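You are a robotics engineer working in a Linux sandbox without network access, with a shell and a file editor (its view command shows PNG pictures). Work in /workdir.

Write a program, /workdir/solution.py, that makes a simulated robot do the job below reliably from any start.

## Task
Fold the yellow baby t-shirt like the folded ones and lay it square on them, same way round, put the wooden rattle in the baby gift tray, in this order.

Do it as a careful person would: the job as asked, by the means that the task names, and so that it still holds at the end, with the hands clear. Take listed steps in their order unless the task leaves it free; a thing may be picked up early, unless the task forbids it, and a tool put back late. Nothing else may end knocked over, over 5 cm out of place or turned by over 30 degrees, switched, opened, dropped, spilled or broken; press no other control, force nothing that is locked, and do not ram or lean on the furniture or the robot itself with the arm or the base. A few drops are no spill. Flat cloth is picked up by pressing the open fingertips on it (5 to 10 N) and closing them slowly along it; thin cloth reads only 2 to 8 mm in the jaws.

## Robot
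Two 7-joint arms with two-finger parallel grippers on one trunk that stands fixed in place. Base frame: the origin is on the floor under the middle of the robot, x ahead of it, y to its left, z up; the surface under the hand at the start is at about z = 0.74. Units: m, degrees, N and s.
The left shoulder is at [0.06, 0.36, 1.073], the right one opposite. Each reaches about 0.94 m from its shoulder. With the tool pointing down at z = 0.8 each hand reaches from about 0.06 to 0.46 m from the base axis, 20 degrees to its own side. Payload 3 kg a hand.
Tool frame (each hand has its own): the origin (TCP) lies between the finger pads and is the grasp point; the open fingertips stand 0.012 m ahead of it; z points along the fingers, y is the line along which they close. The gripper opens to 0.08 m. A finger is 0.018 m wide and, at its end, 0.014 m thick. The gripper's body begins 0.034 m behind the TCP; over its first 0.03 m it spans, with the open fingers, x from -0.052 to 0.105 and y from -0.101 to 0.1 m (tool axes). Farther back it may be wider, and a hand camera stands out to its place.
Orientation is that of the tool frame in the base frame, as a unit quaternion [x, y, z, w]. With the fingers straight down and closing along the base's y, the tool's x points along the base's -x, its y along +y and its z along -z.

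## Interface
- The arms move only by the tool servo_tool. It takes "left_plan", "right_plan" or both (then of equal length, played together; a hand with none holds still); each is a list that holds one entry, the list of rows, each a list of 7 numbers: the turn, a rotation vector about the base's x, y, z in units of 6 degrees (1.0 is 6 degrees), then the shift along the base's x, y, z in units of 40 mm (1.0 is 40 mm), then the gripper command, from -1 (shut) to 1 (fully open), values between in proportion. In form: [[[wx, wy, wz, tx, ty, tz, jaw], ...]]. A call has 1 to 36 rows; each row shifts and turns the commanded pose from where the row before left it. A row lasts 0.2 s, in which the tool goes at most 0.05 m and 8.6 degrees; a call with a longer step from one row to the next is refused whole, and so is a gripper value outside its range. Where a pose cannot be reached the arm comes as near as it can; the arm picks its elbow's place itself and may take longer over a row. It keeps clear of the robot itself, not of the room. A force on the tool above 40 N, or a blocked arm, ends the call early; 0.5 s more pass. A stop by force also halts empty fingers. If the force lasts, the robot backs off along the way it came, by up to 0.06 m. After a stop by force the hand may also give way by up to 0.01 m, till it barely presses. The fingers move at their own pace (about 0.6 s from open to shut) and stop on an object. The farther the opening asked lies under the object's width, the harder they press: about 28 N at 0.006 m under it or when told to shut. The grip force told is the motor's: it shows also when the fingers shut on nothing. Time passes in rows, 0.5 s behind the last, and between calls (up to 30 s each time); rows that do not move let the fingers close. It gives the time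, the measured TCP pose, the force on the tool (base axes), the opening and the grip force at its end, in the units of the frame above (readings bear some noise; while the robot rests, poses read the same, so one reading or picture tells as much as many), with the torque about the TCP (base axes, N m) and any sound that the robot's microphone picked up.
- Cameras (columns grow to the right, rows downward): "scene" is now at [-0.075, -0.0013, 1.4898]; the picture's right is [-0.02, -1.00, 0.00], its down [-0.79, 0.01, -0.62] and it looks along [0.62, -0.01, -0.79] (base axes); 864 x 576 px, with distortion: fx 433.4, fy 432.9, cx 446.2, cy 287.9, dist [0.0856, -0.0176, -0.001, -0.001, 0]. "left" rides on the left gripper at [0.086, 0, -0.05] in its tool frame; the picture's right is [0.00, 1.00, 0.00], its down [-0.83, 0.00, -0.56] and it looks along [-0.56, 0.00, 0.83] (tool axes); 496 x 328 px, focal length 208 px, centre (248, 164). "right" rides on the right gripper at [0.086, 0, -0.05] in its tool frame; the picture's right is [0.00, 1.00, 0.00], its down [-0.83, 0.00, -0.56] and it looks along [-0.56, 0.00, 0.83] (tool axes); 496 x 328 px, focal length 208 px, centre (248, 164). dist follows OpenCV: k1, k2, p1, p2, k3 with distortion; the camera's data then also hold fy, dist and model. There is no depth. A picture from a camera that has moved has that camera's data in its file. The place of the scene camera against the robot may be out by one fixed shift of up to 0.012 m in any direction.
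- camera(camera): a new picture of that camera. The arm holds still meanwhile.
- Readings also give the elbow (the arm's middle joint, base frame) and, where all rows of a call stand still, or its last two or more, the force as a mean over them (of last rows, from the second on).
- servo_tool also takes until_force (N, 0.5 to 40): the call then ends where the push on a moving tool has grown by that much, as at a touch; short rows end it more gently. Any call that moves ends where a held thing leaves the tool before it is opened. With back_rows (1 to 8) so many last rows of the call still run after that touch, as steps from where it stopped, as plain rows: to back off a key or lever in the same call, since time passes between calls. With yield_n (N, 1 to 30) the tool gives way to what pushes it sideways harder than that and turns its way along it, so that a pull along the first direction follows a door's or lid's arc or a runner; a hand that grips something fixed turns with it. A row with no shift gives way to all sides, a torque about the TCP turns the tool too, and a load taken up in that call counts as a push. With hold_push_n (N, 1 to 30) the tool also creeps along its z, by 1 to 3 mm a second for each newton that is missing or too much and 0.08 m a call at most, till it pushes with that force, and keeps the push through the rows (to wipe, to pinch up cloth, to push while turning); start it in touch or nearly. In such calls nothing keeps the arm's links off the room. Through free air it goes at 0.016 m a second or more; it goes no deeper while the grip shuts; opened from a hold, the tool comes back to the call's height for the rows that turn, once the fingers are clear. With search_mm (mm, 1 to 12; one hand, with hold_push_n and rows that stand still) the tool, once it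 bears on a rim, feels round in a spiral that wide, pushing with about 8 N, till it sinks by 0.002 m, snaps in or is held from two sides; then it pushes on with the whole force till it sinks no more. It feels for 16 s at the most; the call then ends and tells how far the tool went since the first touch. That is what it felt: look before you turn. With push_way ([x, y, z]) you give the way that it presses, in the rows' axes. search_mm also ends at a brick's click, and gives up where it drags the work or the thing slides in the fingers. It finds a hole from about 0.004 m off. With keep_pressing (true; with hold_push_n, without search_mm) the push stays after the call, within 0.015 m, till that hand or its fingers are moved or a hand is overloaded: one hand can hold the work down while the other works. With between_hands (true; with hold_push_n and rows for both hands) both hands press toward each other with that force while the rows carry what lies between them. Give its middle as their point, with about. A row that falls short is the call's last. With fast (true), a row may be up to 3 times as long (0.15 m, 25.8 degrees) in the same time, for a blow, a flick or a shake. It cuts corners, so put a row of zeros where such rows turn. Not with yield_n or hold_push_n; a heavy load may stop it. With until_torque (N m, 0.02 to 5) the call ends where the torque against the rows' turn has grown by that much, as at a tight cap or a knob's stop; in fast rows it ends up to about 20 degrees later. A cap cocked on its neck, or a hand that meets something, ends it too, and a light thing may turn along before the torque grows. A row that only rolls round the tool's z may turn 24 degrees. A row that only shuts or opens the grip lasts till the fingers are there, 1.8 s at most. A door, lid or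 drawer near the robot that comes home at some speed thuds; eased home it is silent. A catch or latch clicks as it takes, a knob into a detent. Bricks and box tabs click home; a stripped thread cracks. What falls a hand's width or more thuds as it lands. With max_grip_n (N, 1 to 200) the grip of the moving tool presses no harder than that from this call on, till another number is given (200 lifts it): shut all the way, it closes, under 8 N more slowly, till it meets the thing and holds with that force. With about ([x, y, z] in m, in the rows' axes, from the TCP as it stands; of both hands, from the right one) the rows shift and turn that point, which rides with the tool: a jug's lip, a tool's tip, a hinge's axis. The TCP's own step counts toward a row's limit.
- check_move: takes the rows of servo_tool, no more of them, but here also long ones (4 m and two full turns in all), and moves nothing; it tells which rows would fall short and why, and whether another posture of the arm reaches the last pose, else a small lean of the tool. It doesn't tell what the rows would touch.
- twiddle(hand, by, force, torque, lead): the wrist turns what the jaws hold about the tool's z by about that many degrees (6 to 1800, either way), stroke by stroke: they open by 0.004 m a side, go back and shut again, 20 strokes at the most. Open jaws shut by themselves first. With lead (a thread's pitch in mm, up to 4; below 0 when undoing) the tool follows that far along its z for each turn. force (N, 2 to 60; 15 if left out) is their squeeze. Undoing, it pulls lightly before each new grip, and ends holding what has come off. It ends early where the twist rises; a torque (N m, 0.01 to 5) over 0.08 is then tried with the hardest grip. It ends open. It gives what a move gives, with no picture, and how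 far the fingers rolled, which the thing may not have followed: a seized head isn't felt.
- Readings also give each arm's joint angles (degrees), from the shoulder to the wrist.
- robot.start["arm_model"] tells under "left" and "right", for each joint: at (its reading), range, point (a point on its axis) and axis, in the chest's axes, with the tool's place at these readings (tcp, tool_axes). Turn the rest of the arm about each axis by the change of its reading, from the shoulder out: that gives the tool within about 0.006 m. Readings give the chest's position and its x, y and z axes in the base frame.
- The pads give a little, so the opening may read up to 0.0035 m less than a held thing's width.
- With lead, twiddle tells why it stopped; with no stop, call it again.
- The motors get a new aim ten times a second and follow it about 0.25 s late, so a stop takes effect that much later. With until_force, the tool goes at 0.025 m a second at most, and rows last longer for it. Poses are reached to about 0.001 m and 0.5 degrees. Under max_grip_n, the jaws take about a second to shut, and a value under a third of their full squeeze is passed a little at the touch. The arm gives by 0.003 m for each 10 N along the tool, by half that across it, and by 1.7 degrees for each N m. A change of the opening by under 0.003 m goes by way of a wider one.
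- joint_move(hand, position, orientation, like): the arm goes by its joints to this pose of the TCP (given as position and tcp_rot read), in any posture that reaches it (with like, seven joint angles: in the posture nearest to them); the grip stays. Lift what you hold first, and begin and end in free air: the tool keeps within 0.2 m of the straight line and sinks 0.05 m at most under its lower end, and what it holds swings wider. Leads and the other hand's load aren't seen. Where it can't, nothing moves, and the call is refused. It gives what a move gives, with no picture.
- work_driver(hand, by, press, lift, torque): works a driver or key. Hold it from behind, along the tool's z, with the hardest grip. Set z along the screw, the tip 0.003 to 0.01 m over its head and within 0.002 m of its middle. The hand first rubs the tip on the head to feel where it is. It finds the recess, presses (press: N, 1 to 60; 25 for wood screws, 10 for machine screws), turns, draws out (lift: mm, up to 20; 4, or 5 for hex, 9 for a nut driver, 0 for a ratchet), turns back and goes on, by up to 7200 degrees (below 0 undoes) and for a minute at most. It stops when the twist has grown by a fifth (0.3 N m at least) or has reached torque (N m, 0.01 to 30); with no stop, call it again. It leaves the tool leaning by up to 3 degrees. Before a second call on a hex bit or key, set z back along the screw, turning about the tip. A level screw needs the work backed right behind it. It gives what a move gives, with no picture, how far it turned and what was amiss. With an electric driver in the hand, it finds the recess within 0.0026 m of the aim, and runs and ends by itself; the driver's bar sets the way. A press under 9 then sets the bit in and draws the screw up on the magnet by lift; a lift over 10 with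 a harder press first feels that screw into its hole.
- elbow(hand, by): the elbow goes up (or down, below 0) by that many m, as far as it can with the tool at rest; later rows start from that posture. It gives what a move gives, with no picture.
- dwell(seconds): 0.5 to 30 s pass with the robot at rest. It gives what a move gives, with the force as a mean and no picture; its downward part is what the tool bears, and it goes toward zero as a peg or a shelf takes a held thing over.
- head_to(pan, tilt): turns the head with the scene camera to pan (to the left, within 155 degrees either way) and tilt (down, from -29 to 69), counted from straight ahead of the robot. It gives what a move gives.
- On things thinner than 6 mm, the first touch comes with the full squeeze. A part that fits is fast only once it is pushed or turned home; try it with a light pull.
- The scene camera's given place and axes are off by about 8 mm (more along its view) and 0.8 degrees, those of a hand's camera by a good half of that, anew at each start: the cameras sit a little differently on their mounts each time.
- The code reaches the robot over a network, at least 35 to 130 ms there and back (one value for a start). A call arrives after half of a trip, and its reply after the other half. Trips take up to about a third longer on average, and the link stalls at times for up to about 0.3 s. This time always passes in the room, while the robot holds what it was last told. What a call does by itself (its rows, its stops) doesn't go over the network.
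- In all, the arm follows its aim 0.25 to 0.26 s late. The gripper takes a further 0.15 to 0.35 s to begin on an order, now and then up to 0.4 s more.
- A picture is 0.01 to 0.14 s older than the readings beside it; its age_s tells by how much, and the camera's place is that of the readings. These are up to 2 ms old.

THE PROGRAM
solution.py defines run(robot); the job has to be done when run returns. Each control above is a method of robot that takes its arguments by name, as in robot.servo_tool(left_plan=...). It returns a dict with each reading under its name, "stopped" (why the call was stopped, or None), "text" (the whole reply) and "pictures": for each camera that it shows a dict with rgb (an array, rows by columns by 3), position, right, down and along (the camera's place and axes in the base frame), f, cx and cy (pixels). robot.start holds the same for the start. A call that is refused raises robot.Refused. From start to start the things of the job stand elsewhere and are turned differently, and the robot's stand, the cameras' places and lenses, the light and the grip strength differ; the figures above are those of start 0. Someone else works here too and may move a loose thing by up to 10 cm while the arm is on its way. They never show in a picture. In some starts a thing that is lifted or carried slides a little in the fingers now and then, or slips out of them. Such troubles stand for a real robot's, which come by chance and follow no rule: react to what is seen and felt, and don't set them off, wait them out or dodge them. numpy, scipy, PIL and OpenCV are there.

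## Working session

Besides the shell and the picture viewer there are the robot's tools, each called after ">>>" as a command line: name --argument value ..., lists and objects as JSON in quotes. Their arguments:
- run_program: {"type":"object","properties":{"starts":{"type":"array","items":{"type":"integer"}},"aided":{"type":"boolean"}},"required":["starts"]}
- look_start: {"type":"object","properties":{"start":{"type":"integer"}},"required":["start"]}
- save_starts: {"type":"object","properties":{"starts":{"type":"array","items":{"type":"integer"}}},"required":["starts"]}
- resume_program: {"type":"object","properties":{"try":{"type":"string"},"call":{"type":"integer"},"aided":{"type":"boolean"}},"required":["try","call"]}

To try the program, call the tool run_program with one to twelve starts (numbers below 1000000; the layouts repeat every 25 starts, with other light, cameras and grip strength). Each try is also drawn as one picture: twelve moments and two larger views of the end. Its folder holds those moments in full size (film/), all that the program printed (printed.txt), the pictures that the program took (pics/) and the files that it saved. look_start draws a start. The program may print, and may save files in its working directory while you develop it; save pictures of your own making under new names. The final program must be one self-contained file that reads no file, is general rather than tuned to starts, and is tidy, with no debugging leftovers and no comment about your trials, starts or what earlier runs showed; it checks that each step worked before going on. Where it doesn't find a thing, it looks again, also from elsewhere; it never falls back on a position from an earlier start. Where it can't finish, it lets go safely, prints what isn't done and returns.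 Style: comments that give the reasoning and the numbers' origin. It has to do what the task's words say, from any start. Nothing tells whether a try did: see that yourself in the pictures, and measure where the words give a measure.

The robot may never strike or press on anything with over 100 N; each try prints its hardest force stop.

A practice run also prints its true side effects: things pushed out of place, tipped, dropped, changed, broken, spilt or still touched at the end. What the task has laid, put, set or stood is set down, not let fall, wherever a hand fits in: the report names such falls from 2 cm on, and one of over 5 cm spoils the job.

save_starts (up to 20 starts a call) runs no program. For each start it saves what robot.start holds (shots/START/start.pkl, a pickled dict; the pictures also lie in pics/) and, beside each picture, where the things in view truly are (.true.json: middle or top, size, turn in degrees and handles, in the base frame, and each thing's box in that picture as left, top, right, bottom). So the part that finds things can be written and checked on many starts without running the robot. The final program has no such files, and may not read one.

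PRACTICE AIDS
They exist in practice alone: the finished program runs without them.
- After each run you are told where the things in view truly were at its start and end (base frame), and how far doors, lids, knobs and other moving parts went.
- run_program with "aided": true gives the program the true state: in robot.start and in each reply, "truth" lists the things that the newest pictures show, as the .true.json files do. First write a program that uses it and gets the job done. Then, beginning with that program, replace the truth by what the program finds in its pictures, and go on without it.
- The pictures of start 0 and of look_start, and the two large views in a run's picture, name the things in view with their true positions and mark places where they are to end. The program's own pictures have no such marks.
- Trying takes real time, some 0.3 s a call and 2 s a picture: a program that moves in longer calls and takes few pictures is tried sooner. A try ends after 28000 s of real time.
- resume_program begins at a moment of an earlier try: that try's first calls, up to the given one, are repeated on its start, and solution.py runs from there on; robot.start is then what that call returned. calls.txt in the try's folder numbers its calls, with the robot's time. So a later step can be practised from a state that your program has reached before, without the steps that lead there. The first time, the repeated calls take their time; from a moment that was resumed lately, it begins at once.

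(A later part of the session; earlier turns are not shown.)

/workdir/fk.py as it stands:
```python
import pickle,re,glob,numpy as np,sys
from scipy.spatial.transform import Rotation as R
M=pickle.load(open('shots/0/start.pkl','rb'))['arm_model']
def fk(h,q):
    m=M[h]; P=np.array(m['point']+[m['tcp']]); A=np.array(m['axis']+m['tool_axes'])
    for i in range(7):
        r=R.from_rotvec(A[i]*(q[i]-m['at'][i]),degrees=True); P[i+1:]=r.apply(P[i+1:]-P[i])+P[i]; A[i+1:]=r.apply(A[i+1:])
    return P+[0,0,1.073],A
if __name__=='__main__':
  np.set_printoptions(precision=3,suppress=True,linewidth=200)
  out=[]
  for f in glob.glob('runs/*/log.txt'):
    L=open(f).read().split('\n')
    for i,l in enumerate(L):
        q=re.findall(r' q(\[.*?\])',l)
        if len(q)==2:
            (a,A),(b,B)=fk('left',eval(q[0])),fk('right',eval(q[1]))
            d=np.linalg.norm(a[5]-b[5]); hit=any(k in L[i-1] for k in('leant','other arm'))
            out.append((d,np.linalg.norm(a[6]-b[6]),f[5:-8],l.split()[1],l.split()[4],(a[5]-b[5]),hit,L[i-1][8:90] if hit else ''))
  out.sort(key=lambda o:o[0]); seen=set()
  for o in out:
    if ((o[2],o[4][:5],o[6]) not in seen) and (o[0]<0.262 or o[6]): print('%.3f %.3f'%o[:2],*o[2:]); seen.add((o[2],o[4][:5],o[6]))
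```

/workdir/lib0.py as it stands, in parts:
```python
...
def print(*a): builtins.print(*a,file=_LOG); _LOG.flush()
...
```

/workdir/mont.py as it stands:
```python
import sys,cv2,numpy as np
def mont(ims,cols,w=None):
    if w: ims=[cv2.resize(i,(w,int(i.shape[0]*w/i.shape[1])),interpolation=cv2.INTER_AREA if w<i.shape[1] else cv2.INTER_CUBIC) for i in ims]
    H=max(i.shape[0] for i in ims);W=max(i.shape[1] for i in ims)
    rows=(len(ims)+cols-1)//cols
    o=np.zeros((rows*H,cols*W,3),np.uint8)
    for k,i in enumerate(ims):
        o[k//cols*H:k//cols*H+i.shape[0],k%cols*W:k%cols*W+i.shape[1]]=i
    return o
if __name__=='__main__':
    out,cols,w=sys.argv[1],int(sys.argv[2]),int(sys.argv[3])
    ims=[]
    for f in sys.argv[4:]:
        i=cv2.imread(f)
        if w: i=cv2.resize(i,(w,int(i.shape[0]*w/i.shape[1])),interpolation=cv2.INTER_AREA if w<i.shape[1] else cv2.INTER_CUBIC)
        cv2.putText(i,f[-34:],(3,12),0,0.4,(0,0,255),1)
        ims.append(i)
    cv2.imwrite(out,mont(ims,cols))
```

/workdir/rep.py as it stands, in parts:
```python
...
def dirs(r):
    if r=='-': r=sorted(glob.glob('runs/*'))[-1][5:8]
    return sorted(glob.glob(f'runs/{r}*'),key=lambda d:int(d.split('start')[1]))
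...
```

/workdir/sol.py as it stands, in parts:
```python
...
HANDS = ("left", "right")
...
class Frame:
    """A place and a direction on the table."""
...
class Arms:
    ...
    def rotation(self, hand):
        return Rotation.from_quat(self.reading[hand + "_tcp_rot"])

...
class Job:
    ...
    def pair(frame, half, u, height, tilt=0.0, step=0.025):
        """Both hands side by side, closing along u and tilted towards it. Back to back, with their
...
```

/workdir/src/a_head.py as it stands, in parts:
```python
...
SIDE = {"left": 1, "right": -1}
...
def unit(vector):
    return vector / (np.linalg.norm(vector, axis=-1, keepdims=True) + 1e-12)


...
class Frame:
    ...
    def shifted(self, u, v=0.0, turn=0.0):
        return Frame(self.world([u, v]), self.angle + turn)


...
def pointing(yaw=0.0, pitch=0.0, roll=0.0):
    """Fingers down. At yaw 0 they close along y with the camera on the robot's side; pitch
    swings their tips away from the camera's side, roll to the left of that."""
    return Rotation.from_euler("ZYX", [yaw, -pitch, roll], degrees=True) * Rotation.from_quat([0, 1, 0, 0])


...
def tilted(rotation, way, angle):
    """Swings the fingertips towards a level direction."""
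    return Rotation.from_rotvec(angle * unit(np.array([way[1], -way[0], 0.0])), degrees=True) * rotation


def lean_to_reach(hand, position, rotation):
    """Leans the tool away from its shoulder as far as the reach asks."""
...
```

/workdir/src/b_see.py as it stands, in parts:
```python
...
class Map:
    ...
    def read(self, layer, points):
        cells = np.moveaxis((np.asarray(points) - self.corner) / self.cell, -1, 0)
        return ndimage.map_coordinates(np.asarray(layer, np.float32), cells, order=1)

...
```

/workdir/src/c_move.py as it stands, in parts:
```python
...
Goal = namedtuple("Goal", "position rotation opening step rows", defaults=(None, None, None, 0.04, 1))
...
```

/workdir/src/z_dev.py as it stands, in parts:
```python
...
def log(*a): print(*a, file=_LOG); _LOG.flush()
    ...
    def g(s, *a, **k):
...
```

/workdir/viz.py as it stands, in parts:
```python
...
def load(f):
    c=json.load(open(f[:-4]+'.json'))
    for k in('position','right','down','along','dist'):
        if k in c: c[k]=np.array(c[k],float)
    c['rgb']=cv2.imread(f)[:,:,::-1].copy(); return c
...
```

View /workdir/v/c.jpg

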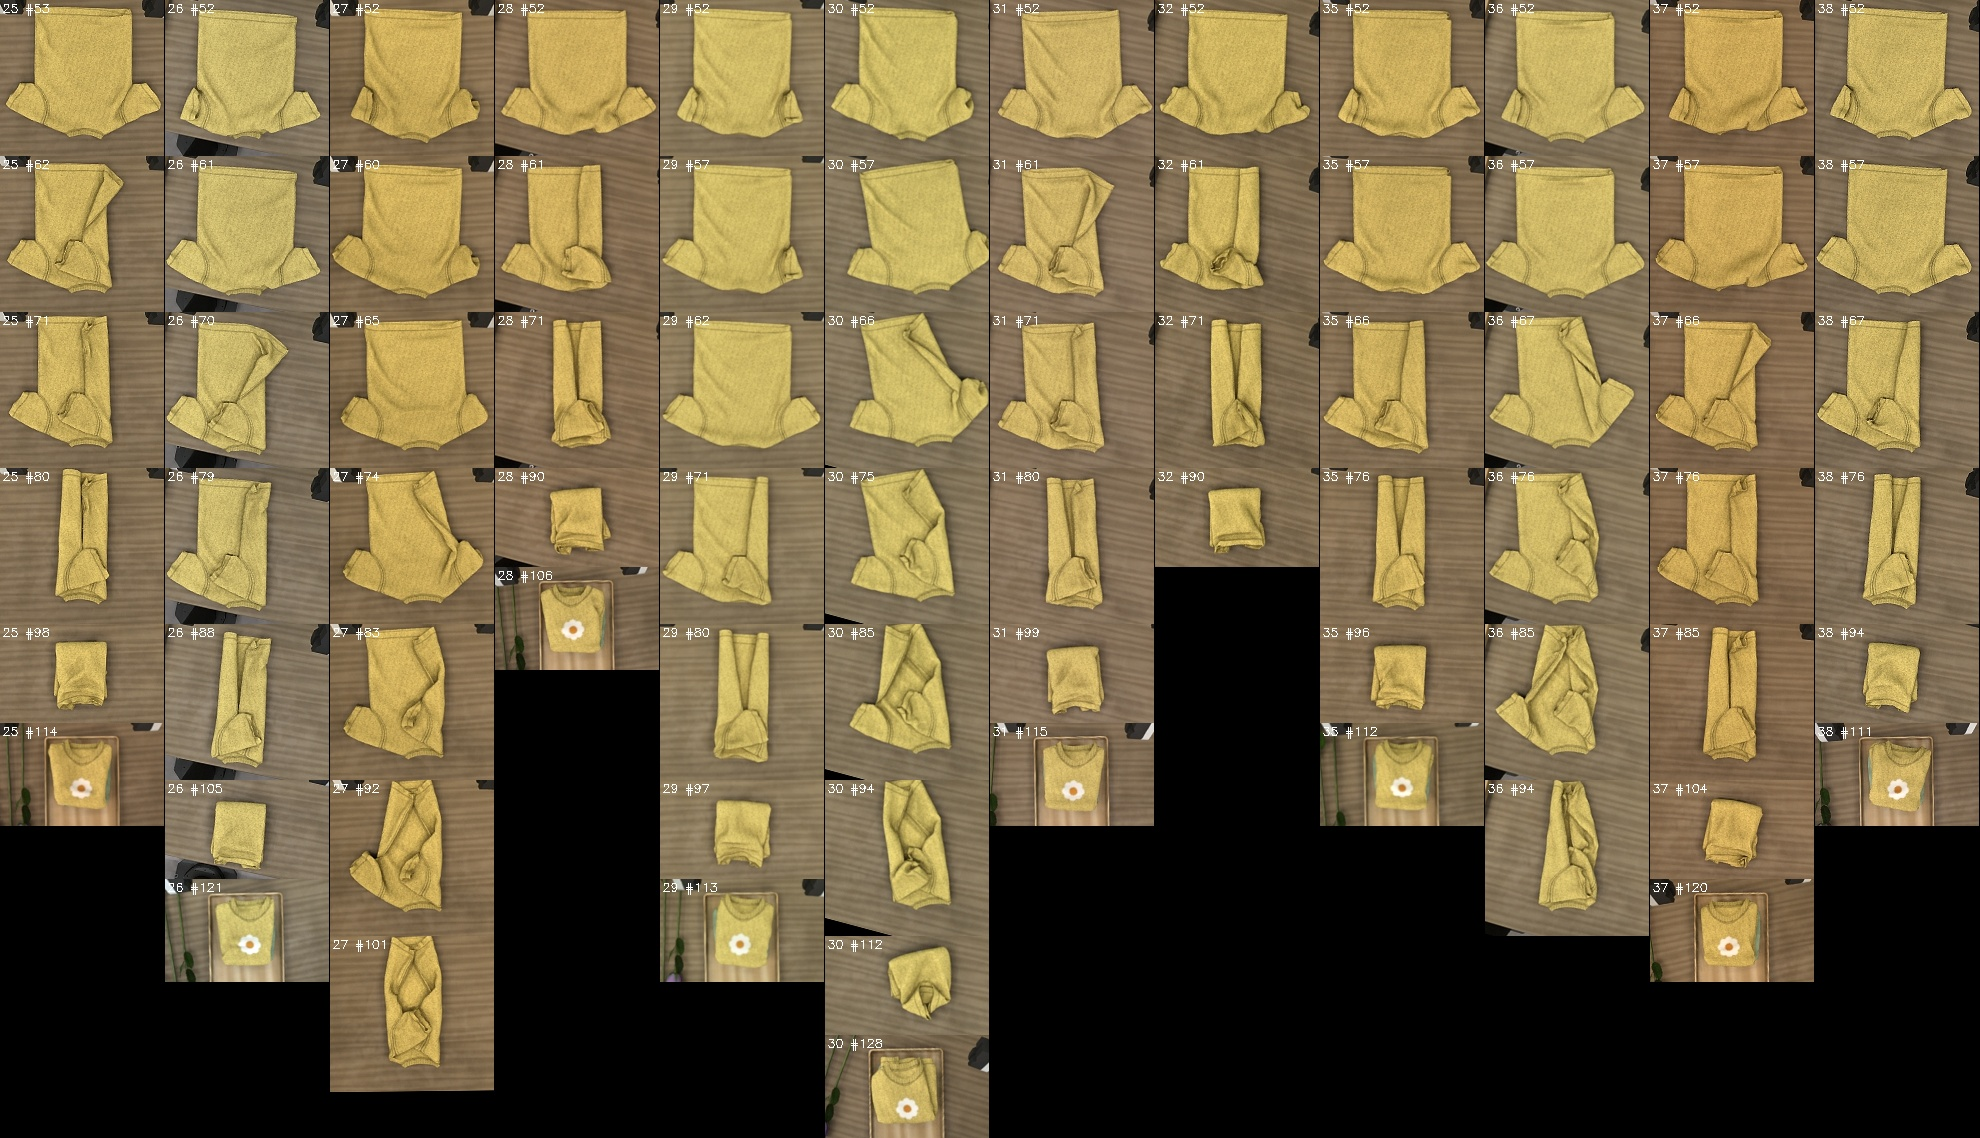

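```bash
cd /workdir; grep -E "carry|TXT|TROUB" runs/038_start32/log.txt | tail -7 | cut -c1-300; grep -E "fold_up|TXT|TROUB" runs/038_start27/log.txt | tail -6 | cut -c1-300; python3 fk.py | grep -E "038|True" | cut -c1-130; ls runs/038_start32/film
```

```text
   . 96 t 200.1 carry/pinch | l [ 0.475 -0.256  0.759] F[-1.5, -0.2, 8.9] w0.0096 g5.3 q[42, 55, 14, 92, -5, 13, -15] | r [ 0.515 -0.355  0.757] F[-0.4, -1.8, 9.8] w0.0072 g8.7 q[-4, 27, 3, 136, 26, 29, -136]
   . 97 t 201.4 carry/pinch | l [ 0.475 -0.256  0.759] F[-1.4, 1.2, 8.4] w0.0065 g12.5 q[42, 55, 14, 92, -5, 13, -15] | r [ 0.515 -0.356  0.758] F[-0.2, -0.2, 7.5] w0.0069 g11.2 q[-4, 26, 3, 136, 27, 29, -137]
   . 98 t 204.4 carry | l [ 0.379 -0.285  1.004] F[0.2, 0.0, -0.5] w0.0066 g12.1 q[53, 25, 12, 102, -5, 32, -3] | r [ 0.421 -0.394  1.008] F[0.0, 0.7, -0.2] w0.0065 g11.5 q[-11, -23, -1, 151, 15, 62, -131]
   . 99 t 209.7 carry | l [0.62  0.114 0.922] F[0.5, -0.2, -0.8] w0.0056 g12.9 q[14, 17, 11, 128, 31, 15, -94] | r [ 0.627 -0.001  0.919] F[0.0, 0.4, -0.6] w0.0059 g12.4 q[14, 26, 19, 116, 19, 17, -85]
   . 100 t 211.7 carry | l [0.535 0.108 0.897] F[-0.2, 0.2, -0.5] w0.0056 g13.4 q[2, 13, 31, 143, 40, -2, -100] | r [ 0.541 -0.009  0.897] F[0.3, 1.3, -0.1] w0.0059 g12.5 q[11, 20, 27, 134, 24, -2, -87]
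TROUBLE 100 carry stopped in row 6 (left hand): the arm was blocked (arm near the other arm); the commanded pose is now the measured one
TROUBLE 101  stopped in row 1 (left hand): the arm was blocked (arm near the other arm); the commanded pose is now the measured one
   . 105 t 226.4 fold_up/pinch | l [ 0.7   -0.023  0.764] F[-0.7, 1.2, 0.8] w0.0396 g0.1 q[21, 57, 9, 80, 23, 38, -80] | r [ 0.699 -0.138  0.763] F[-1.1, -0.1, 0.1] w0.0386 g0.0 q[20, 48, -4, 95, 34, 40, -100]
   . 106 t 230.6 fold_up/pinch | l [ 0.699 -0.028  0.756] F[-1.7, -0.6, 8.3] w0.0045 g7.5 q[22, 58, 9, 79, 23, 38, -80] | r [ 0.7   -0.134  0.756] F[-0.9, 0.4, 8.7] w0.0071 g8.2 q[20, 49, -3, 94, 34, 40, -100]
  TXT 107 the right forearm leant on something, up to 6 N
   . 107 t 232.6 fold_up/pinch | l [ 0.699 -0.028  0.756] F[0.6, -0.5, 7.6] w0.0036 g15.3 q[22, 58, 9, 79, 22, 38, -80] | r [ 0.7   -0.134  0.756] F[-0.4, -0.5, 8.2] w0.0056 g15.4 q[20, 49, -4, 94, 34, 40, -100]
   . 108 t 233.2 fold_up | l [ 0.699 -0.028  0.757] F[1.0, 0.3, 2.1] w0.0037 g15.1 q[22, 58, 9, 79, 22, 38, -80] | r [ 0.7   -0.134  0.757] F[0.9, -0.7, 1.3] w0.0056 g14.9 q[20, 49, -4, 94, 34, 40, -100]
TROUBLE 108 fold_up stopped in row 1 (left hand): the arm was blocked (arm near the other arm); the commanded pose is now the measured one
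0.212 0.178 036_start4 75 fold_up [-0.022  0.207 -0.038] False 
0.228 0.184 038_start29 89 fold_up [-0.022  0.225 -0.036] False 
0.233 0.168 038_start37 110 carry/pinch [ 0.01   0.23  -0.033] False 
0.241 0.186 038_start25 89 fold_up [-0.018  0.237 -0.04 ] False 
0.241 0.164 038_start27 106 fold_up/pinch [-0.003  0.241 -0.011] False 
0.242 0.182 038_start31 108 carry [-0.016  0.239  0.033] False 
0.245 0.170 038_start25 103 carry/pinch [-0.008  0.245 -0.019] False 
0.246 0.172 038_start35 101 carry/pinch [-0.027  0.242 -0.036] False 
0.246 0.216 038_start31 31 spread/pinch [-0.152  0.194 -0.015] False 
0.249 0.174 038_start27 107 fold_up/pinch [-0.006  0.249 -0.011] True 7 the right forearm leant on something, up to 6 N
0.249 0.174 038_start27 111 | [-0.006  0.249 -0.011] False 
0.250 0.188 038_start38 104 carry [0.011 0.246 0.044] False 
0.250 0.178 036_start1 82 fold_up [-0.038  0.241 -0.054] False 
0.252 0.183 038_start26 97 fold_up [-0.036  0.245 -0.051] False 
0.255 0.190 038_start32 100 carry [-0.019  0.254  0.009] False 
0.255 0.189 038_start32 101 | [-0.019  0.254  0.009] True 100 carry stopped in row 6 (left hand): the arm was blocked (arm near th
0.259 0.183 038_start35 85 fold_up [-0.01   0.253 -0.053] False 
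0.259 0.177 036_start2 81 fold_up/pinch [0.021 0.258 0.006] True  the right forearm leant on something, up to 14 N
0.260 0.169 023_start6 83 | [ 0.047  0.25  -0.051] True  left hand out of reach, approached as far as the arm can: row 3 (row 3: t
0.261 0.192 038_start28 100 carry [0.079 0.235 0.081] False 
0.262 0.169 038_start36 110 | [-0.045  0.258 -0.004] False 
0.262 0.184 036_start2 84 | [ 0.013  0.262 -0.006] True 83 fold_up stopped in row 11 (left hand): the arm was blocked (arm near th
0.262 0.172 023_start6 78 fold_up [ 0.05   0.256 -0.026] True  left hand out of reach, approached as far as the arm can: row 12 (r
0.341 0.167 023_start0 76 fold_up [-0.013  0.341  0.004] True  left hand out of reach, approached as far as the arm can: row 16 (r
0.344 0.278 023_start7 47 lay_out [-0.006  0.344 -0.002] True  left hand out of reach, approached as far as the arm can: row 2 (ro
00_0s.png
01_15s.png
02_22s.png
03_32s.png
04_55s.png
05_75s.png
06_94s.png
07_116s.png
08_141s.png
09_166s.png
10_183s.png
11_212s.png
```

View /workdir/runs/038_start32/film.png

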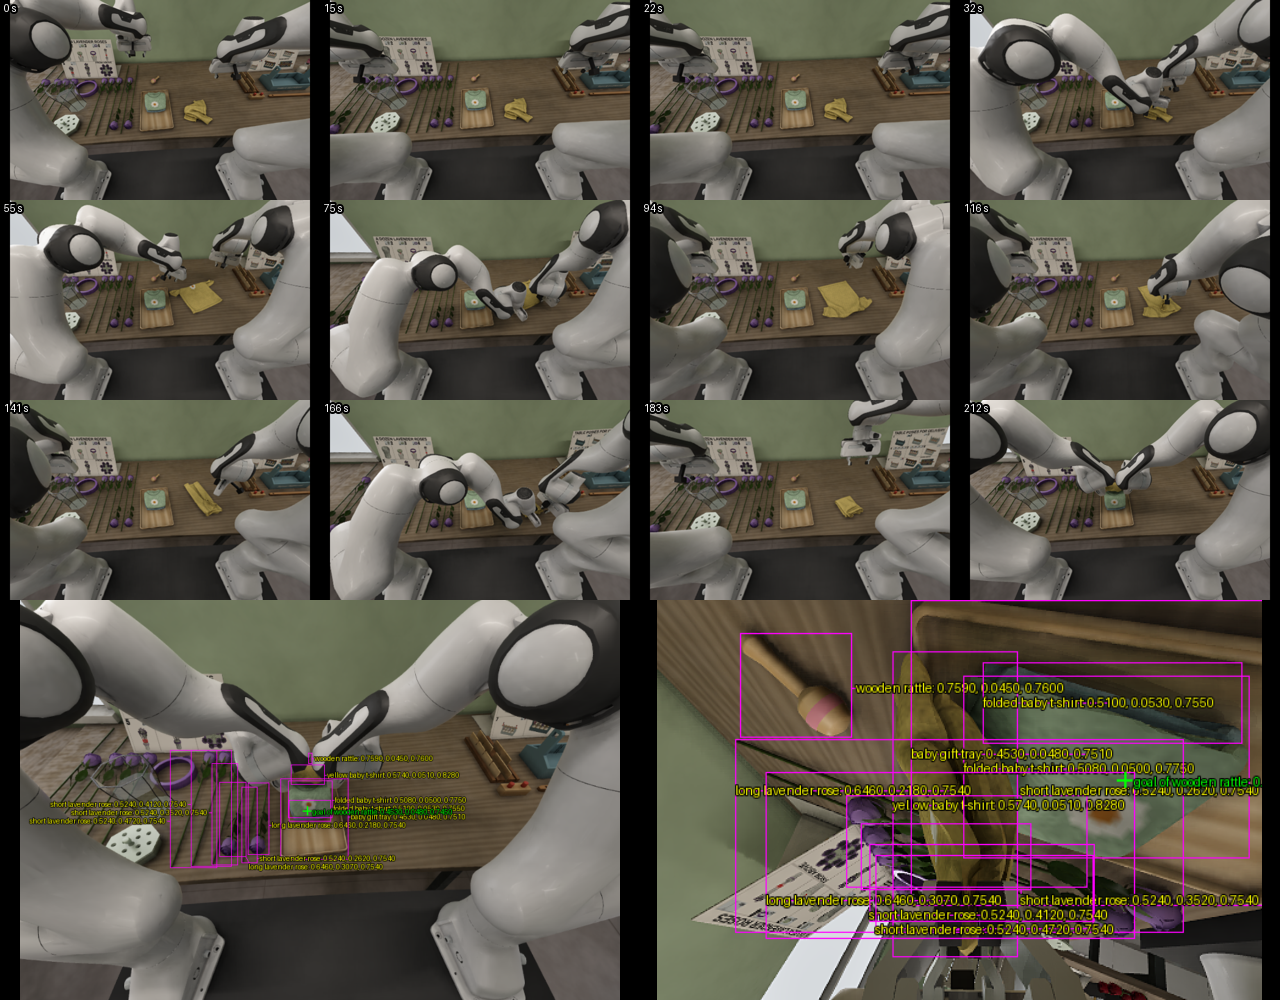

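```bash
cd /workdir && cat > fk2.py <<'E'
from fk import *
np.set_printoptions(precision=3,suppress=True,linewidth=200)
S=[]
for f in glob.glob('runs/*/log.txt'):
    L=open(f).read().split('\n')
    for i,l in enumerate(L):
        q=re.findall(r' q(\[.*?\])',l)
        if len(q)==2:
            hit='leant' in L[i-1] or 'near the other arm' in L[i+1]
            S.append((fk('left',eval(q[0])),fk('right',eval(q[1])),hit,f[5:-8]+'#'+l.split()[1]))
print(M['left']['axis'][5],M['right']['axis'][5], len(S))
for s in (0.06,0.085,0.1,0.12):
    o=[]
    for (a,A),(b,B),hit,n in S:
        o.append((np.linalg.norm((a[5]-s*A[5]*np.sign(M['left']['axis'][5][1]))-(b[5]+s*B[5])),hit,n))
    o.sort(); print(s,' '.join('%d%s'%(d*1000,'*' if h else '') for d,h,n in o[:45]))
    if s==0.085: print([(int(d*1000),n) for d,h,n in o[:30]])
E
python3 fk2.py
```

```text
[0.1226, 0.9925, 0.0] [-0.2151, 0.9766, -0.0001] 2388
0.06 126 127 130 131 131 135 135 136 136 136 137 138 138 140 140* 140* 140 140 140 140 141 141 141 141 142 142 142 142 142 143 143 144* 144* 144 144 145 145* 146 146 146 147 147 148 148* 148
0.085 84 88 89 91 91 94 94 94 95 96 97 97* 97* 97 98 98* 98* 98 99 99* 100 101 101 101 101 101* 102* 102 102 104 104 104 104 104 104 105 105 105 105 107 108 108 108 108 108
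[(84, '025_start2#105'), (88, '038_start27#106'), (89, '030_start0#77'), (91, '036_start8#95'), (91, '036_start8#96'), (94, '036_start8#72'), (94, '036_start3#108'), (94, '036_start2#87'), (95, '025_start2#104'), (96, '036_start2#79'), (97, '038_start27#111'), (97, '038_start27#107'), (97, '038_start27#108'), (97, '038_start27#103'), (98, '036_start3#109'), (98, '038_start32#100'), (98, '038_start32#101'), (98, '025_start2#103'), (99, '030_start0#79'), (99, '036_start2#81'), (100, '030_start0#78'), (101, '038_start27#104'), (101, '030_start0#76'), (101, '036_start8#71'), (101, '036_start2#84'), (101, '036_start2#83'), (102, '036_start2#82'), (102, '023_start0#72'), (102, '026_start0#106'), (104, '036_start1#97')]
0.1 57 60 64 64 65 66 67 67 68 70 71 71 71 72* 72* 72* 72 73 73* 73* 74 74* 74* 74 74 74 76 76 79 80 80 80 81 82 82 84 85 85 86 86 87 87 87 87 87
0.12 24 28 30 31 31 32 33 34 35 35 35 36* 38 38* 38* 38 39 39 40 41* 41* 42 42 44 44 45 47 47 50 50 51 52 52 52* 52* 53 53 53 56 57 58 58 58 59 60
```

```bash
cd /workdir && cat > ik.py <<'E'
from fk import *
from sol import *
from scipy.optimize import least_squares
np.set_printoptions(precision=3,suppress=True,linewidth=200)
def ik(h,g,q3):
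    def e(x):
        P,A=fk(h,np.insert(x,2,q3)); return np.append(P[7]-g.position,0.2*(A[7:].T-g.rotation.as_matrix()).ravel())
    r=least_squares(e,[15,25,120,25,30,-90],x_scale=50); return np.insert(r.x,2,q3),np.abs(r.fun).max()
def gap(ql,qr):
    (a,A),(b,B)=fk('left',ql),fk('right',qr); return np.linalg.norm(a[5]-0.085*A[5]-b[5]-0.085*B[5])
if __name__=='__main__':
  for name,f,u,h,t in (('hem sym',Frame((0.366,-0.06),0),0.33,0.015,-3),('hem -.19',Frame((0.34,-0.18),0),0.33,0.015,-3),('hem -.33',Frame((0.35,-0.33),16),0.33,0.015,-3),('mid sym',Frame((0.366,-0.06),0),0.15,0.02,-3),('mid -.19',Frame((0.34,-0.18),0),0.15,0.02,-3),('collar sym',Frame((0.366,-0.06),0),0.02,0.04,0),('collar -.19',Frame((0.34,-0.18),0),0.02,0.04,0),
        ('stack far',Frame((0.51,0.05),0),0.115,0.18,15),('stack mid',Frame((0.51,0.05),0),0.0,0.143,20),('stack near',Frame((0.51,0.05),0),-0.07,0.07,20),('stack mid t0',Frame((0.51,0.05),0),0.0,0.143,0),('stack near t0',Frame((0.51,0.05),0),-0.07,0.07,0),('stack near t10',Frame((0.51,0.05),0),-0.07,0.07,10),('stack.2 near',Frame((0.53,0.2),0),-0.07,0.07,20)):
    G=Job.pair(f,0.057,u,h,t); Q={(hh,q3):ik(hh,G[hh],q3) for hh in HANDS for q3 in (-30,0,30,60)}
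    print('%-14s'%name,*['%d/%d:%d%s'%(a,b,1000*gap(Q['left',a][0],Q['right',b][0]),'!' if max(Q['left',a][1],Q['right',b][1])>0.002 else '') for a,b in ((-30,-30),(0,0),(30,30),(60,60),(30,0),(0,30),(60,0),(0,60),(-30,30),(30,-30),(0,-30),(-30,0))])
    print('      ',Q['left',60][0].round(),Q['right',60][0].round())
E
python3 ik.py
```

```text
hem sym        -30/-30:67 0/0:94 30/30:168 60/60:260 30/0:137 0/30:132 60/0:184 0/60:184 -30/30:122 30/-30:134 0/-30:88 -30/0:78
       [-17.  81.  60.  80. -55.  47. -44.] [-32.  77.  60.  92. -57.  48. -48.]
hem -.19       -30/-30:89 0/0:104 30/30:167 60/60:395 30/0:145 0/30:128 60/0:180 0/60:331 -30/30:111 30/-30:151 0/-30:111 -30/0:83
       [ -1.  85.  60.  67. -54.  48. -39.] [  -7.   92.   60.   29.  134.  -73. -256.]
hem -.33       -30/-30:152 0/0:158 30/30:200 60/60:424! 30/0:197 0/30:156 60/0:220 0/60:367! -30/30:130 30/-30:209 0/-30:174 -30/0:134
       [  7.  86.  60.  63. -63.  45. -15.] [ -12.   92.   60.   29.  133.  -76. -275.]
mid sym        -30/-30:48 0/0:60 30/30:143 60/60:193 30/0:127 0/30:97 60/0:200 0/60:228 -30/30:97 30/-30:134 0/-30:64 -30/0:49
       [  -5.   73.   60.   85.  126.  -44. -207.] [ -21.   68.   60.  101.  124.  -42. -211.]
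mid -.19       -30/-30:84 0/0:93 30/30:171 60/60:343 30/0:174 0/30:86 60/0:229 0/60:201 -30/30:69 30/-30:185 0/-30:107 -30/0:70
       [-13.  75.  60. 106. -75.  36.  -8.] [-64.  61.  60. 138. -74.  36. -36.]
collar sym     -30/-30:486 0/0:45 30/30:57 60/60:76 30/0:61 0/30:42 60/0:77 0/60:130 -30/30:274 30/-30:279 0/-30:274 -30/0:273
       [  -5.   51.   60.  124.  106.  -26. -164.] [ -20.   43.   60.  137.  112.  -20. -177.]
collar -.19    -30/-30:103 0/0:114 30/30:185! 60/60:112 30/0:188! 0/30:110 60/0:43 0/60:217 -30/30:99 30/-30:189! 0/-30:114 -30/0:102
       [  13.   62.   60.  105.  106.  -35. -161.] [ -38.   35.   60.  147.  123.  -16. -199.]
stack far      -30/-30:60 0/0:86 30/30:151 60/60:299 30/0:109 0/30:135 60/0:191 0/60:210 -30/30:135 30/-30:99 0/-30:69 -30/0:83
       [-39.  37.  60. 124. -44.  21. -43.] [-28.  46.  60. 114. -56.  26. -29.]
stack mid      -30/-30:274 0/0:48 30/30:107! 60/60:92 30/0:41 0/30:117! 60/0:142 0/60:82 -30/30:120! 30/-30:276 0/-30:274 -30/0:51
       [ -20.   29.   60.  127.  114.  -19. -183.] [  -7.   39.   60.  118.  102.  -27. -169.]
stack near     -30/-30:385 0/0:305 30/30:146 60/60:44 30/0:220 0/30:243 60/0:188 0/60:152 -30/30:252 30/-30:286 0/-30:337 -30/0:322
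       [ -21.   39.   60.  152.   46.  -32. -117.] [  -7.   48.   60.  138.   59.  -37. -125.]
stack mid t0   -30/-30:75 0/0:93 30/30:124 60/60:236 30/0:103 0/30:116 60/0:144 0/60:196 -30/30:113 30/-30:93 0/-30:81 -30/0:88
       [-36.  23.  60. 140.  -2.  21. -67.] [-28.  37.  60. 130. -31.  22. -38.]
stack near t0  -30/-30:48 0/0:55 30/30:86 60/60:389 30/0:62 0/30:87 60/0:228 0/60:243 -30/30:91 30/-30:59 0/-30:48 -30/0:57
       [-46.  46.  60. 144. -69.  20. -18.] [-32.  54.  60. 134. -75.  24.  -5.]
stack near t10 -30/-30:481 0/0:44 30/30:55 60/60:47 30/0:45 0/30:53 60/0:71 0/60:46 -30/30:269 30/-30:277 0/-30:276 -30/0:269
       [ -19.   36.   60.  139.   93.  -18. -158.] [  -6.   46.   60.  127.   93.  -26. -154.]
stack.2 near   -30/-30:196 0/0:277 30/30:262! 60/60:135! 30/0:377! 0/30:96 60/0:313! 0/60:99 -30/30:242 30/-30:276! 0/-30:168 -30/0:266
       [ -42.   25.   60.  144.  115.   -7. -199.] [  14.   64.   60.  100.   81.  -44. -152.]
```

```bash
cd /workdir && cat > sim.py <<'E'
from ik import *
def jac(h,q):
    P,A=fk(h,q); return P[7],Rotation.from_matrix(A[7:].T),np.vstack([np.cross(A[:7],P[7]-P[:7]).T,A[:7].T])
def follow(h,q,g,n=12):
    q=np.array(q,float); p0,r0,_=jac(h,q); rv=(g.rotation*r0.inv()).as_rotvec(); lo,hi=np.array(M[h]['range']).T; out=[]
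    for s in np.linspace(0,1,n+1)[1:]:
        for _ in range(3):
            p,r,J=jac(h,q); e=np.append(p0+s*(g.position-p0)-p,(Rotation.from_rotvec(s*rv)*r0*r.inv()).as_rotvec())
            q=np.clip(q+np.degrees(J.T@np.linalg.solve(J@J.T+1e-5*np.eye(6),e)),lo,hi)
        out.append(q)
    return out
if __name__=='__main__':
  for s in (32,25,27):
    last={}
    for l in open('runs/038_start%d/log.txt'%s):
        if not l.startswith('   .'): continue
        for hh,q in re.findall(r'\| ([lr]) .*? q(\[.*?\])',l):
            h={'l':'left','r':'right'}[hh]; q=np.array(eval(q),float)
            if h in last and re.search('fold_up|carry',l) and np.abs(q-last[h]).max()>12:
                p,r,_=jac(h,q); print(s,l.split()[1],hh,last[h][2],'->',q[2],'pred',follow(h,last[h],Goal(p,r))[-1][2].round(),end=' | ')
            last[h]=q
    print()
E
python3 sim.py
```

```text
32 73 l 36.0 -> 45.0 pred 48.0 | 32 73 r 50.0 -> 17.0 pred 67.0 | 32 74 l 45.0 -> 36.0 pred 36.0 | 32 79 l 30.0 -> 17.0 pred 17.0 | 32 79 r 20.0 -> 26.0 pred 31.0 | 32 82 l 16.0 -> 28.0 pred 27.0 | 32 82 r 28.0 -> 28.0 pred 29.0 | 32 83 l 28.0 -> 38.0 pred 15.0 | 32 83 r 28.0 -> 40.0 pred 39.0 | 32 85 l 38.0 -> 59.0 pred 61.0 | 32 88 l 59.0 -> 1.0 pred 45.0 | 32 89 r 40.0 -> 64.0 pred 66.0 | 32 92 l 1.0 -> 26.0 pred 26.0 | 32 92 r 64.0 -> -9.0 pred 55.0 | 32 93 l 26.0 -> 16.0 pred 16.0 | 32 94 r 0.0 -> 2.0 pred 2.0 | 32 98 l 14.0 -> 12.0 pred 13.0 | 32 98 r 3.0 -> -1.0 pred -3.0 | 32 99 l 12.0 -> 11.0 pred 23.0 | 32 99 r -1.0 -> 19.0 pred 15.0 | 32 100 l 11.0 -> 31.0 pred 26.0 | 32 100 r 19.0 -> 27.0 pred 27.0 | 
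25 81 l 2.0 -> 21.0 pred 22.0 | 25 81 r -28.0 -> -18.0 pred -18.0 | 25 82 l 21.0 -> 18.0 pred 18.0 | 25 86 l 17.0 -> 18.0 pred 17.0 | 25 87 l 18.0 -> 24.0 pred 24.0 | 25 87 r -9.0 -> 3.0 pred 8.0 | 25 90 l 25.0 -> 31.0 pred 31.0 | 25 90 r 5.0 -> -1.0 pred -2.0 | 25 91 l 31.0 -> 26.0 pred 12.0 | 25 91 r -1.0 -> 1.0 pred 1.0 | 25 93 l 26.0 -> 48.0 pred 48.0 | 25 96 l 48.0 -> 0.0 pred 30.0 | 25 97 r 1.0 -> 21.0 pred 22.0 | 25 99 l 0.0 -> 15.0 pred 15.0 | 25 99 r 21.0 -> 9.0 pred 10.0 | 25 100 l 15.0 -> 14.0 pred 14.0 | 25 100 r 9.0 -> 16.0 pred 17.0 | 25 101 r 16.0 -> 19.0 pred 17.0 | 25 105 l 16.0 -> 17.0 pred 15.0 | 25 105 r 20.0 -> 24.0 pred 22.0 | 25 106 l 17.0 -> -2.0 pred 2.0 | 25 106 r 24.0 -> 24.0 pred 21.0 | 25 107 l -2.0 -> 9.0 pred 8.0 | 25 107 r 24.0 -> 10.0 pred 10.0 | 25 108 l 9.0 -> 10.0 pred 10.0 | 25 108 r 10.0 -> -7.0 pred -7.0 | 25 110 l 10.0 -> 10.0 pred 10.0 | 25 110 r -7.0 -> 40.0 pred 40.0 | 
27 102 l -24.0 -> -9.0 pred -11.0 | 27 102 r -21.0 -> -11.0 pred -11.0 | 27 103 l -9.0 -> -5.0 pred -6.0 | 27 103 r -11.0 -> -6.0 pred -7.0 | 
```

```bash
cd /workdir && cat > sim2.py <<'E'
from sim import *
import itertools,multiprocessing as mp
LAY={}
for d in sorted(glob.glob('runs/03[68]*')):
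    j=pickle.load(open(d+'/pics.pkl','rb'))['job']; LAY[int(d.split('start')[1])%25]=(Frame(*j['bench']),Frame(*j['stack']))
def rod(a,t):
    K=np.array([[0,-a[2],a[1]],[a[2],0,-a[0]],[-a[1],a[0],0]]); return np.eye(3)+np.sin(t)*K+(1-np.cos(t))*K@K
MM={h:(np.array(M[h]['point']+[M[h]['tcp']]),unit(np.array(M[h]['axis']+M[h]['tool_axes'])),np.array(M[h]['at']),np.array(M[h]['range']).T) for h in HANDS}
def fk(h,q):
    P,A,at,_=MM[h]; P=P.copy(); A=A.copy()
    for i,t in enumerate(np.radians(q-at)):
        r=rod(A[i],t).T; P[i+1:]=(P[i+1:]-P[i])@r+P[i]; A[i+1:]=A[i+1:]@r
    return P+[0,0,1.073],A
def step(h,q,p,Rm,fix=None):
    P,A=fk(h,q); J=np.vstack([np.cross(A[:7],P[7]-P[:7]).T,A[:7].T]); e=np.append(p-P[7],0.5*np.cross(A[7:],Rm.T).sum(0))
    if fix is not None: J[:,fix]=0
    d=np.degrees(J.T@np.linalg.solve(J@J.T+2e-5*np.eye(6),e)); d*=min(1,15/np.abs(d).max())
    return np.clip(q+d,*MM[h][3]),np.abs(e).max()
def start(h,g,q3):
    q=np.array([10,25,0,120,15,40,-90.])
    for t in np.append(np.linspace(0,q3,8),[q3]*6): q[2]=t; q,e=step(h,q,g.position,g.rotation.as_matrix(),2)
    return q
RAD=np.array([0.051,0.055,0.05,0.045,0.05,0.05])
def balls(h,q):
    P,A=fk(h,q); i=-SIDE[h]*A[5]; return np.array([P[5]+0.085*i,P[5],P[7]-0.207*A[9],P[7]-0.25*A[9],P[7]-0.13*A[9],P[5]+0.065*i-0.1*A[4]])
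def clear(q): return (np.linalg.norm(balls('left',q['left'])[:,None]-balls('right',q['right']),axis=2)-RAD-RAD[:,None]).min()
def pair(frame,half,u,height,tilt,lean,ac):
    across=np.clip(8*ac*frame.origin[1],-ac,ac); G={}
    for hand,side in SIDE.items():
        p=frame.at(u,side*half,height); G[hand]=Goal(p,lean_to_reach(hand,p,tilted(pointing(frame.angle-90*side,np.clip(lean-side*across,0,22)),frame.axes[0],tilt)))
    return G
def play(legs,q3):
    q={h:start(h,legs[0][h],q3[i]) for i,h in enumerate(HANDS)}; c=1;err=0;Q=[]
    for a,b in zip(legs,legs[1:]):
        n=int(np.linalg.norm(a['left'].position-b['left'].position)/0.03)+1
        for s in np.linspace(0,1,n+1)[1:]:
            for h in HANDS:
                Rm=(Rotation.from_rotvec(s*(b[h].rotation*a[h].rotation.inv()).as_rotvec())*a[h].rotation).as_matrix()
                for _ in range(3): q[h],e=step(h,q[h],a[h].position+s*(b[h].position-a[h].position),Rm)
                err=max(err,e); Q.append(q[h])
            c=min(c,clear(q))
    Q=np.array(Q); return c,err,Q[:,3].max(),Q[:,5].min(),np.abs(Q[:,4]).max(),Q[:,1].max()
def job(a):
    what,lean,ac,q3,t=a; o=[]
    for b,s in LAY.values():
        P=lambda f,u,h,tt=0,half=0.056: pair(f,half,u,h,tt,lean,ac)
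        if what=='up': legs=[P(b,0.3,0.18,-3,0.176),P(b,0.33,0.12,-3),P(b,0.33,0.015,-3),P(b,0.25,0.105,t/3),P(b,0.16,0.11,t*2/3),P(b,0.03,0.04,t),P(b,0.003,0.04,t),P(b,0.06,0.16,t,0.08)]
        else: legs=[P(b,0.13,0.18,-3,0.176),P(b,0.16,0.12,-3),P(b,0.16,0.02,-3),P(b,0.06,0.18),P(b,0.06,0.27),P(s,0.115,0.27,t*.75),P(s,0.115,0.18,t*.75),P(s,0,0.143,t),P(s,-0.07,0.07,t),P(s,-0.088,0.082,t),P(s,-0.088,0.16,t,0.07)]
        o.append(play(legs,q3))
    o=np.array(o); return a,int(1000*o[:,0].min()),int(1000*np.median(o[:,0])),int((o[:,1]>0.005).sum()),int(o[:,2].max()),int(o[:,3].min()),int(o[:,4].max()),int(o[:,5].max())
if __name__=='__main__':
    print(len(LAY),mp.cpu_count())
    with mp.Pool() as p:
        for what,T in (('up',(0,-12)),('carry',(-10,0,10,20))):
            R=p.map(job,[(what,l,ac,(q,q),t) for l in (5,10,15,22) for ac in (0,5) for q in (10,30,45) for t in T])
            for t in T:
                for r in sorted([r for r in R if r[0][4]==t],key=lambda r:-r[1])[:5]: print(*r)
E
time python3 sim2.py
```

```text
13 2
('up', 22, 0, (45, 45), 0) 60 63 0 172 -10 38 73
('up', 22, 5, (45, 45), 0) 47 54 0 173 -8 38 73
('up', 22, 0, (30, 30), 0) 46 52 5 168 -10 67 70
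('up', 22, 5, (30, 30), 0) 37 38 5 170 -8 48 70
('up', 15, 5, (45, 45), 0) 30 39 4 173 -3 40 74
('up', 22, 0, (45, 45), -12) 60 69 2 166 6 34 73
('up', 22, 5, (45, 45), -12) 52 56 1 166 6 32 73
('up', 22, 0, (30, 30), -12) 44 52 0 164 7 45 70
('up', 22, 5, (30, 30), -12) 37 40 0 165 7 41 70
('up', 15, 5, (45, 45), -12) 34 37 3 166 10 30 74
('carry', 22, 0, (30, 30), -10) 22 35 1 161 10 67 64
('carry', 22, 5, (30, 30), -10) 12 27 2 162 10 54 64
('carry', 15, 5, (30, 30), -10) -2 2 0 163 13 44 64
('carry', 22, 0, (10, 10), -10) -7 32 0 162 9 72 60
('carry', 15, 0, (10, 10), -10) -16 6 0 163 15 53 59
('carry', 22, 0, (30, 30), 0) 17 25 1 161 0 85 63
('carry', 22, 5, (30, 30), 0) 4 18 2 162 0 80 63
('carry', 15, 5, (30, 30), 0) -5 2 1 163 4 44 63
('carry', 22, 0, (10, 10), 0) -7 27 0 162 0 89 59
('carry', 15, 0, (10, 10), 0) -16 -2 0 163 8 63 59
('carry', 22, 0, (10, 10), 10) -7 21 0 163 -11 122 59
('carry', 22, 0, (30, 30), 10) -7 12 5 162 -21 129 62
('carry', 22, 5, (10, 10), 10) -17 3 0 164 -11 110 59
('carry', 15, 5, (10, 10), 10) -28 -9 1 166 -7 79 59
('carry', 22, 5, (30, 30), 10) -28 0 5 163 -22 95 63
('carry', 22, 0, (10, 10), 20) -7 17 0 164 -22 159 59
('carry', 22, 5, (10, 10), 20) -17 0 1 165 -22 151 59
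('carry', 22, 0, (30, 30), 20) -32 5 5 163 -33 164 62
('carry', 15, 0, (10, 10), 20) -38 -21 4 165 -33 144 58
('carry', 22, 0, (45, 45), 20) -41 -21 9 166 -33 142 59
real	0m57.614s
user	1m52.826s
sys	0m0.277s
```

```bash
cd /workdir && cat > sim3.py <<'E'
from sim2 import *
if __name__=='__main__':
    with mp.Pool() as p:
        R=p.map(job,[('carry',22,0,(a,b),t) for a in (15,25,35,45) for b in (10,20,30,40) for t in (-5,3)])
        for r in R: print(r[0][3:],*r[1:],end=' | ' if r[0][4]<0 else '\n')
E
time python3 sim3.py
```

```text
((15, 10), -5) -1 32 0 162 5 78 60 | ((15, 10), 3) -1 24 0 162 -3 96 59
((15, 20), -5) 0 32 0 162 4 78 61 | ((15, 20), 3) 0 23 0 162 -3 96 61
((15, 30), -5) 4 31 2 161 5 78 63 | ((15, 30), 3) -4 21 3 162 -3 96 63
((15, 40), -5) -46 -22 0 160 11 88 62 | ((15, 40), 3) -57 -23 0 162 8 96 61
((25, 10), -5) 11 33 0 162 5 76 60 | ((25, 10), 3) 11 21 0 162 -3 95 59
((25, 20), -5) 12 33 0 162 4 76 61 | ((25, 20), 3) 11 21 0 162 -3 95 61
((25, 30), -5) 16 31 2 161 5 76 63 | ((25, 30), 3) -5 20 3 161 -3 95 63
((25, 40), -5) -45 -24 0 160 11 88 62 | ((25, 40), 3) -57 -24 0 161 5 95 61
((35, 10), -5) 14 33 0 162 5 73 60 | ((35, 10), 3) 6 24 0 162 -3 95 59
((35, 20), -5) 25 33 0 162 4 73 61 | ((35, 20), 3) 6 23 0 162 -3 95 61
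((35, 30), -5) 20 31 2 161 5 73 63 | ((35, 30), 3) -7 21 3 161 -3 95 63
((35, 40), -5) -42 -21 0 160 11 88 62 | ((35, 40), 3) -56 -27 0 161 -1 95 61
((45, 10), -5) 16 32 0 162 5 62 60 | ((45, 10), 3) 6 21 2 162 -12 74 59
((45, 20), -5) 24 32 0 162 4 62 61 | ((45, 20), 3) 12 21 2 162 -12 74 61
((45, 30), -5) 20 34 2 161 5 62 63 | ((45, 30), 3) -10 21 5 161 -12 86 63
((45, 40), -5) -31 -13 0 160 5 88 62 | ((45, 40), 3) -51 -13 2 160 -12 93 61
real	0m15.864s
user	0m30.594s
sys	0m0.171s
```

```bash
cd /workdir && cat > cl.py <<'E'
from sim2 import *
import collections
B=collections.defaultdict(dict)
for f in glob.glob('runs/%s*/log.txt'%sys.argv[1]):
    for l in open(f):
        q=re.findall(r' q(\[.*?\])',l)
        if len(q)==2:
            q=[np.array(eval(x),float) for x in q]; c=clear(dict(zip(HANDS,q))); k=l.split()[4]; n=f[5:-8].replace('_start','/')
            B[k][n]=min(B[k].get(n,(9,)),(c,l.split()[1]))
for k,v in B.items(): print(k,*['%s#%s:%d'%(n,c[1],1000*c[0]) for n,c in sorted(v.items(),key=lambda x:x[1])[:6]])
E
python3 cl.py '03[68]'; grep -E "spread" runs/038_start36/log.txt | sed 's/ q\[[^]]*\]//g' | cut -c1-200 | tail -9
```

```text
survey 038/36#1:306 038/35#1:307 036/3#1:308 036/8#1:308 038/26#1:308 038/30#1:308
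survey/see_stack 038/32#14:679 036/7#14:680 038/37#14:681 036/3#14:682 038/35#14:684 038/28#14:684
spread/pinch 036/7#32:17 038/28#28:20 038/37#31:22 038/31#28:22 036/1#31:23 038/32#28:23
spread 038/30#32:66 036/5#32:66 038/32#32:69 038/36#32:71 036/11#32:74 038/35#32:75
turn_over/pinch 036/7#44:24 036/11#42:26 036/3#43:30 036/5#43:33 036/10#43:36 038/32#41:36
turn_over 036/10#50:21 036/5#49:23 036/8#49:31 036/4#48:32 036/3#49:33 036/7#50:34
fold_up/pinch 038/27#106:-13 036/8#72:-8 036/2#79:-5 036/4#73:0 038/29#85:4 038/25#83:5
fold_up 038/27#108:-4 036/2#83:0 036/4#74:6 036/8#74:7 036/0#77:18 038/29#86:18
carry/see_stack 038/31#91:594 038/35#88:606 038/38#87:627 038/32#83:631 036/8#79:643 036/4#79:659
carry/pinch 036/1#97:2 038/25#103:6 036/4#91:11 036/0#91:13 036/3#96:16 036/11#93:16
carry 036/8#95:-10 036/0#95:-7 038/32#100:-3 038/37#113:-2 036/3#99:-1 036/1#101:0
| 036/3#108:-7 036/2#87:-7 038/27#111:-4 038/32#101:-3 036/8#104:6 038/36#110:13
   . 27 t 32.0 spread/pinch | l [0.446 0.016 0.924] F[0.0, 0.8, -0.1] w0.0399 g0.1 | r [ 0.571 -0.376  0.922] F[-0.2, -0.2, 0.7] w0.04 g0.0
   . 28 t 34.1 spread/pinch | l [ 0.474 -0.111  0.863] F[-0.2, -0.2, 0.3] w0.0399 g0.0 | r [ 0.603 -0.254  0.863] F[0.2, -0.3, 0.1] w0.04 g0.2
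   . 29 t 35.5 spread/pinch | l [ 0.473 -0.111  0.775] F[-0.1, 0.2, 0.1] w0.0399 g0.1 | r [ 0.605 -0.252  0.776] F[0.2, 0.4, 0.3] w0.04 g0.0
   . 30 t 36.4 spread/pinch | l [ 0.475 -0.109  0.764] F[0.2, 1.1, 0.0] w0.0399 g0.2 | r [ 0.604 -0.254  0.762] F[-0.1, -0.2, -0.7] w0.04 g0.1
   . 31 t 41.3 spread/pinch | l [ 0.477 -0.112  0.755] F[-0.7, -1.0, 7.7] w0.0053 g4.6 | r [ 0.602 -0.253  0.755] F[-1.2, 0.9, 8.0] w0.0044 g8.0
   . 32 t 46.2 spread | l [ 0.439 -0.158  1.096] F[-0.6, -0.6, 0.2] w0.0042 g8.3 | r [ 0.522 -0.44   1.096] F[0.5, 0.0, -1.4] w0.004 g7.1
   . 33 t 49.5 spread | l [ 0.425 -0.107  1.099] F[0.3, -2.3, 0.2] w0.0039 g14.2 | r [ 0.541 -0.493  1.1  ] F[-0.4, 2.4, 0.5] w0.0039 g13.9
   . 34 t 54.1 spread | l [ 0.581 -0.066  0.776] F[-1.2, -3.5, 4.1] w0.004 g13.5 | r [ 0.69 -0.44  0.77] F[0.5, 1.3, -0.4] w0.0038 g13.8
   . 35 t 56.9 spread | l [ 0.576 -0.07   0.896] F[0.0, -0.4, -0.5] w0.0398 g0.1 | r [ 0.69  -0.442  0.898] F[0.5, -0.5, -0.4] w0.04 g0.1
```

```bash
cd /workdir && cat > t12.py <<'E'
from rep import *
for d in dirs('036')+dirs('038'):
    D=pickle.load(open(d+'/pics.pkl','rb')); o=[]
    for name in ('wooden rattle','yellow baby t-shirt','baby gift tray'):
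        last=None
        for p in D['pics']:
            if name[0]=='y' and p['n']>30: break
            for t in p['truth'] or []:
                if t['name']==name:
                    c=np.array(t['centre'])
                    if last is not None and 0.004<np.linalg.norm(c-last)<0.2: o.append((name[:6],p['n'],(c-last).round(3).tolist()))
                    last=c
    if o: print(d,o)
E
python3 t12.py; cat > sim4.py <<'E'
from sim2 import *
def job2(a):
    q3,lean,ac=a; o=[]
    for b,s in LAY.values():
        P=lambda u,h,tt=0,half=0.114,v=0: pair(b.shifted(0,v),half,u,h,tt,lean,ac)
        v=-0.002*b.angle
        o.append(play([P(0.05,0.18,3,0.234,v),P(0.09,0.12,3,v=v),P(0.09,0.015,3,v=v),P(0.2,0.24),P(0.15,0.365),P(0,0.365),P(-0.03,0.33),P(0.02,0.27),P(0.25,0.06),P(0.355,0.021),P(0.34,0.16)],q3))
    o=np.array(o); return a,int(1000*o[:,0].min()),int(1000*np.median(o[:,0])),int((o[:,1]>0.005).sum()),int(o[:,2].max()),int(o[:,3].min()),int(o[:,4].max()),int(o[:,5].max())
for q3 in ((15,-10),(25,10),(35,20)): print(*job2((q3,5.8,5)))
E
python3 sim4.py
```

```text
runs/036_start3 [('baby g', 87, [0.002, 0.012, 0.0])]
runs/036_start11 [('baby g', 84, [0.008, 0.008, 0.0])]
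runs/038_start28 [('baby g', 86, [0.001, 0.009, 0.0])]
runs/038_start32 [('baby g', 86, [0.002, 0.004, 0.0])]
((15, -10), 5.8, 5) 40 41 0 166 -2 21 62
((25, 10), 5.8, 5) 29 37 0 166 -1 31 64
((35, 20), 5.8, 5) 22 31 0 166 0 45 65
```

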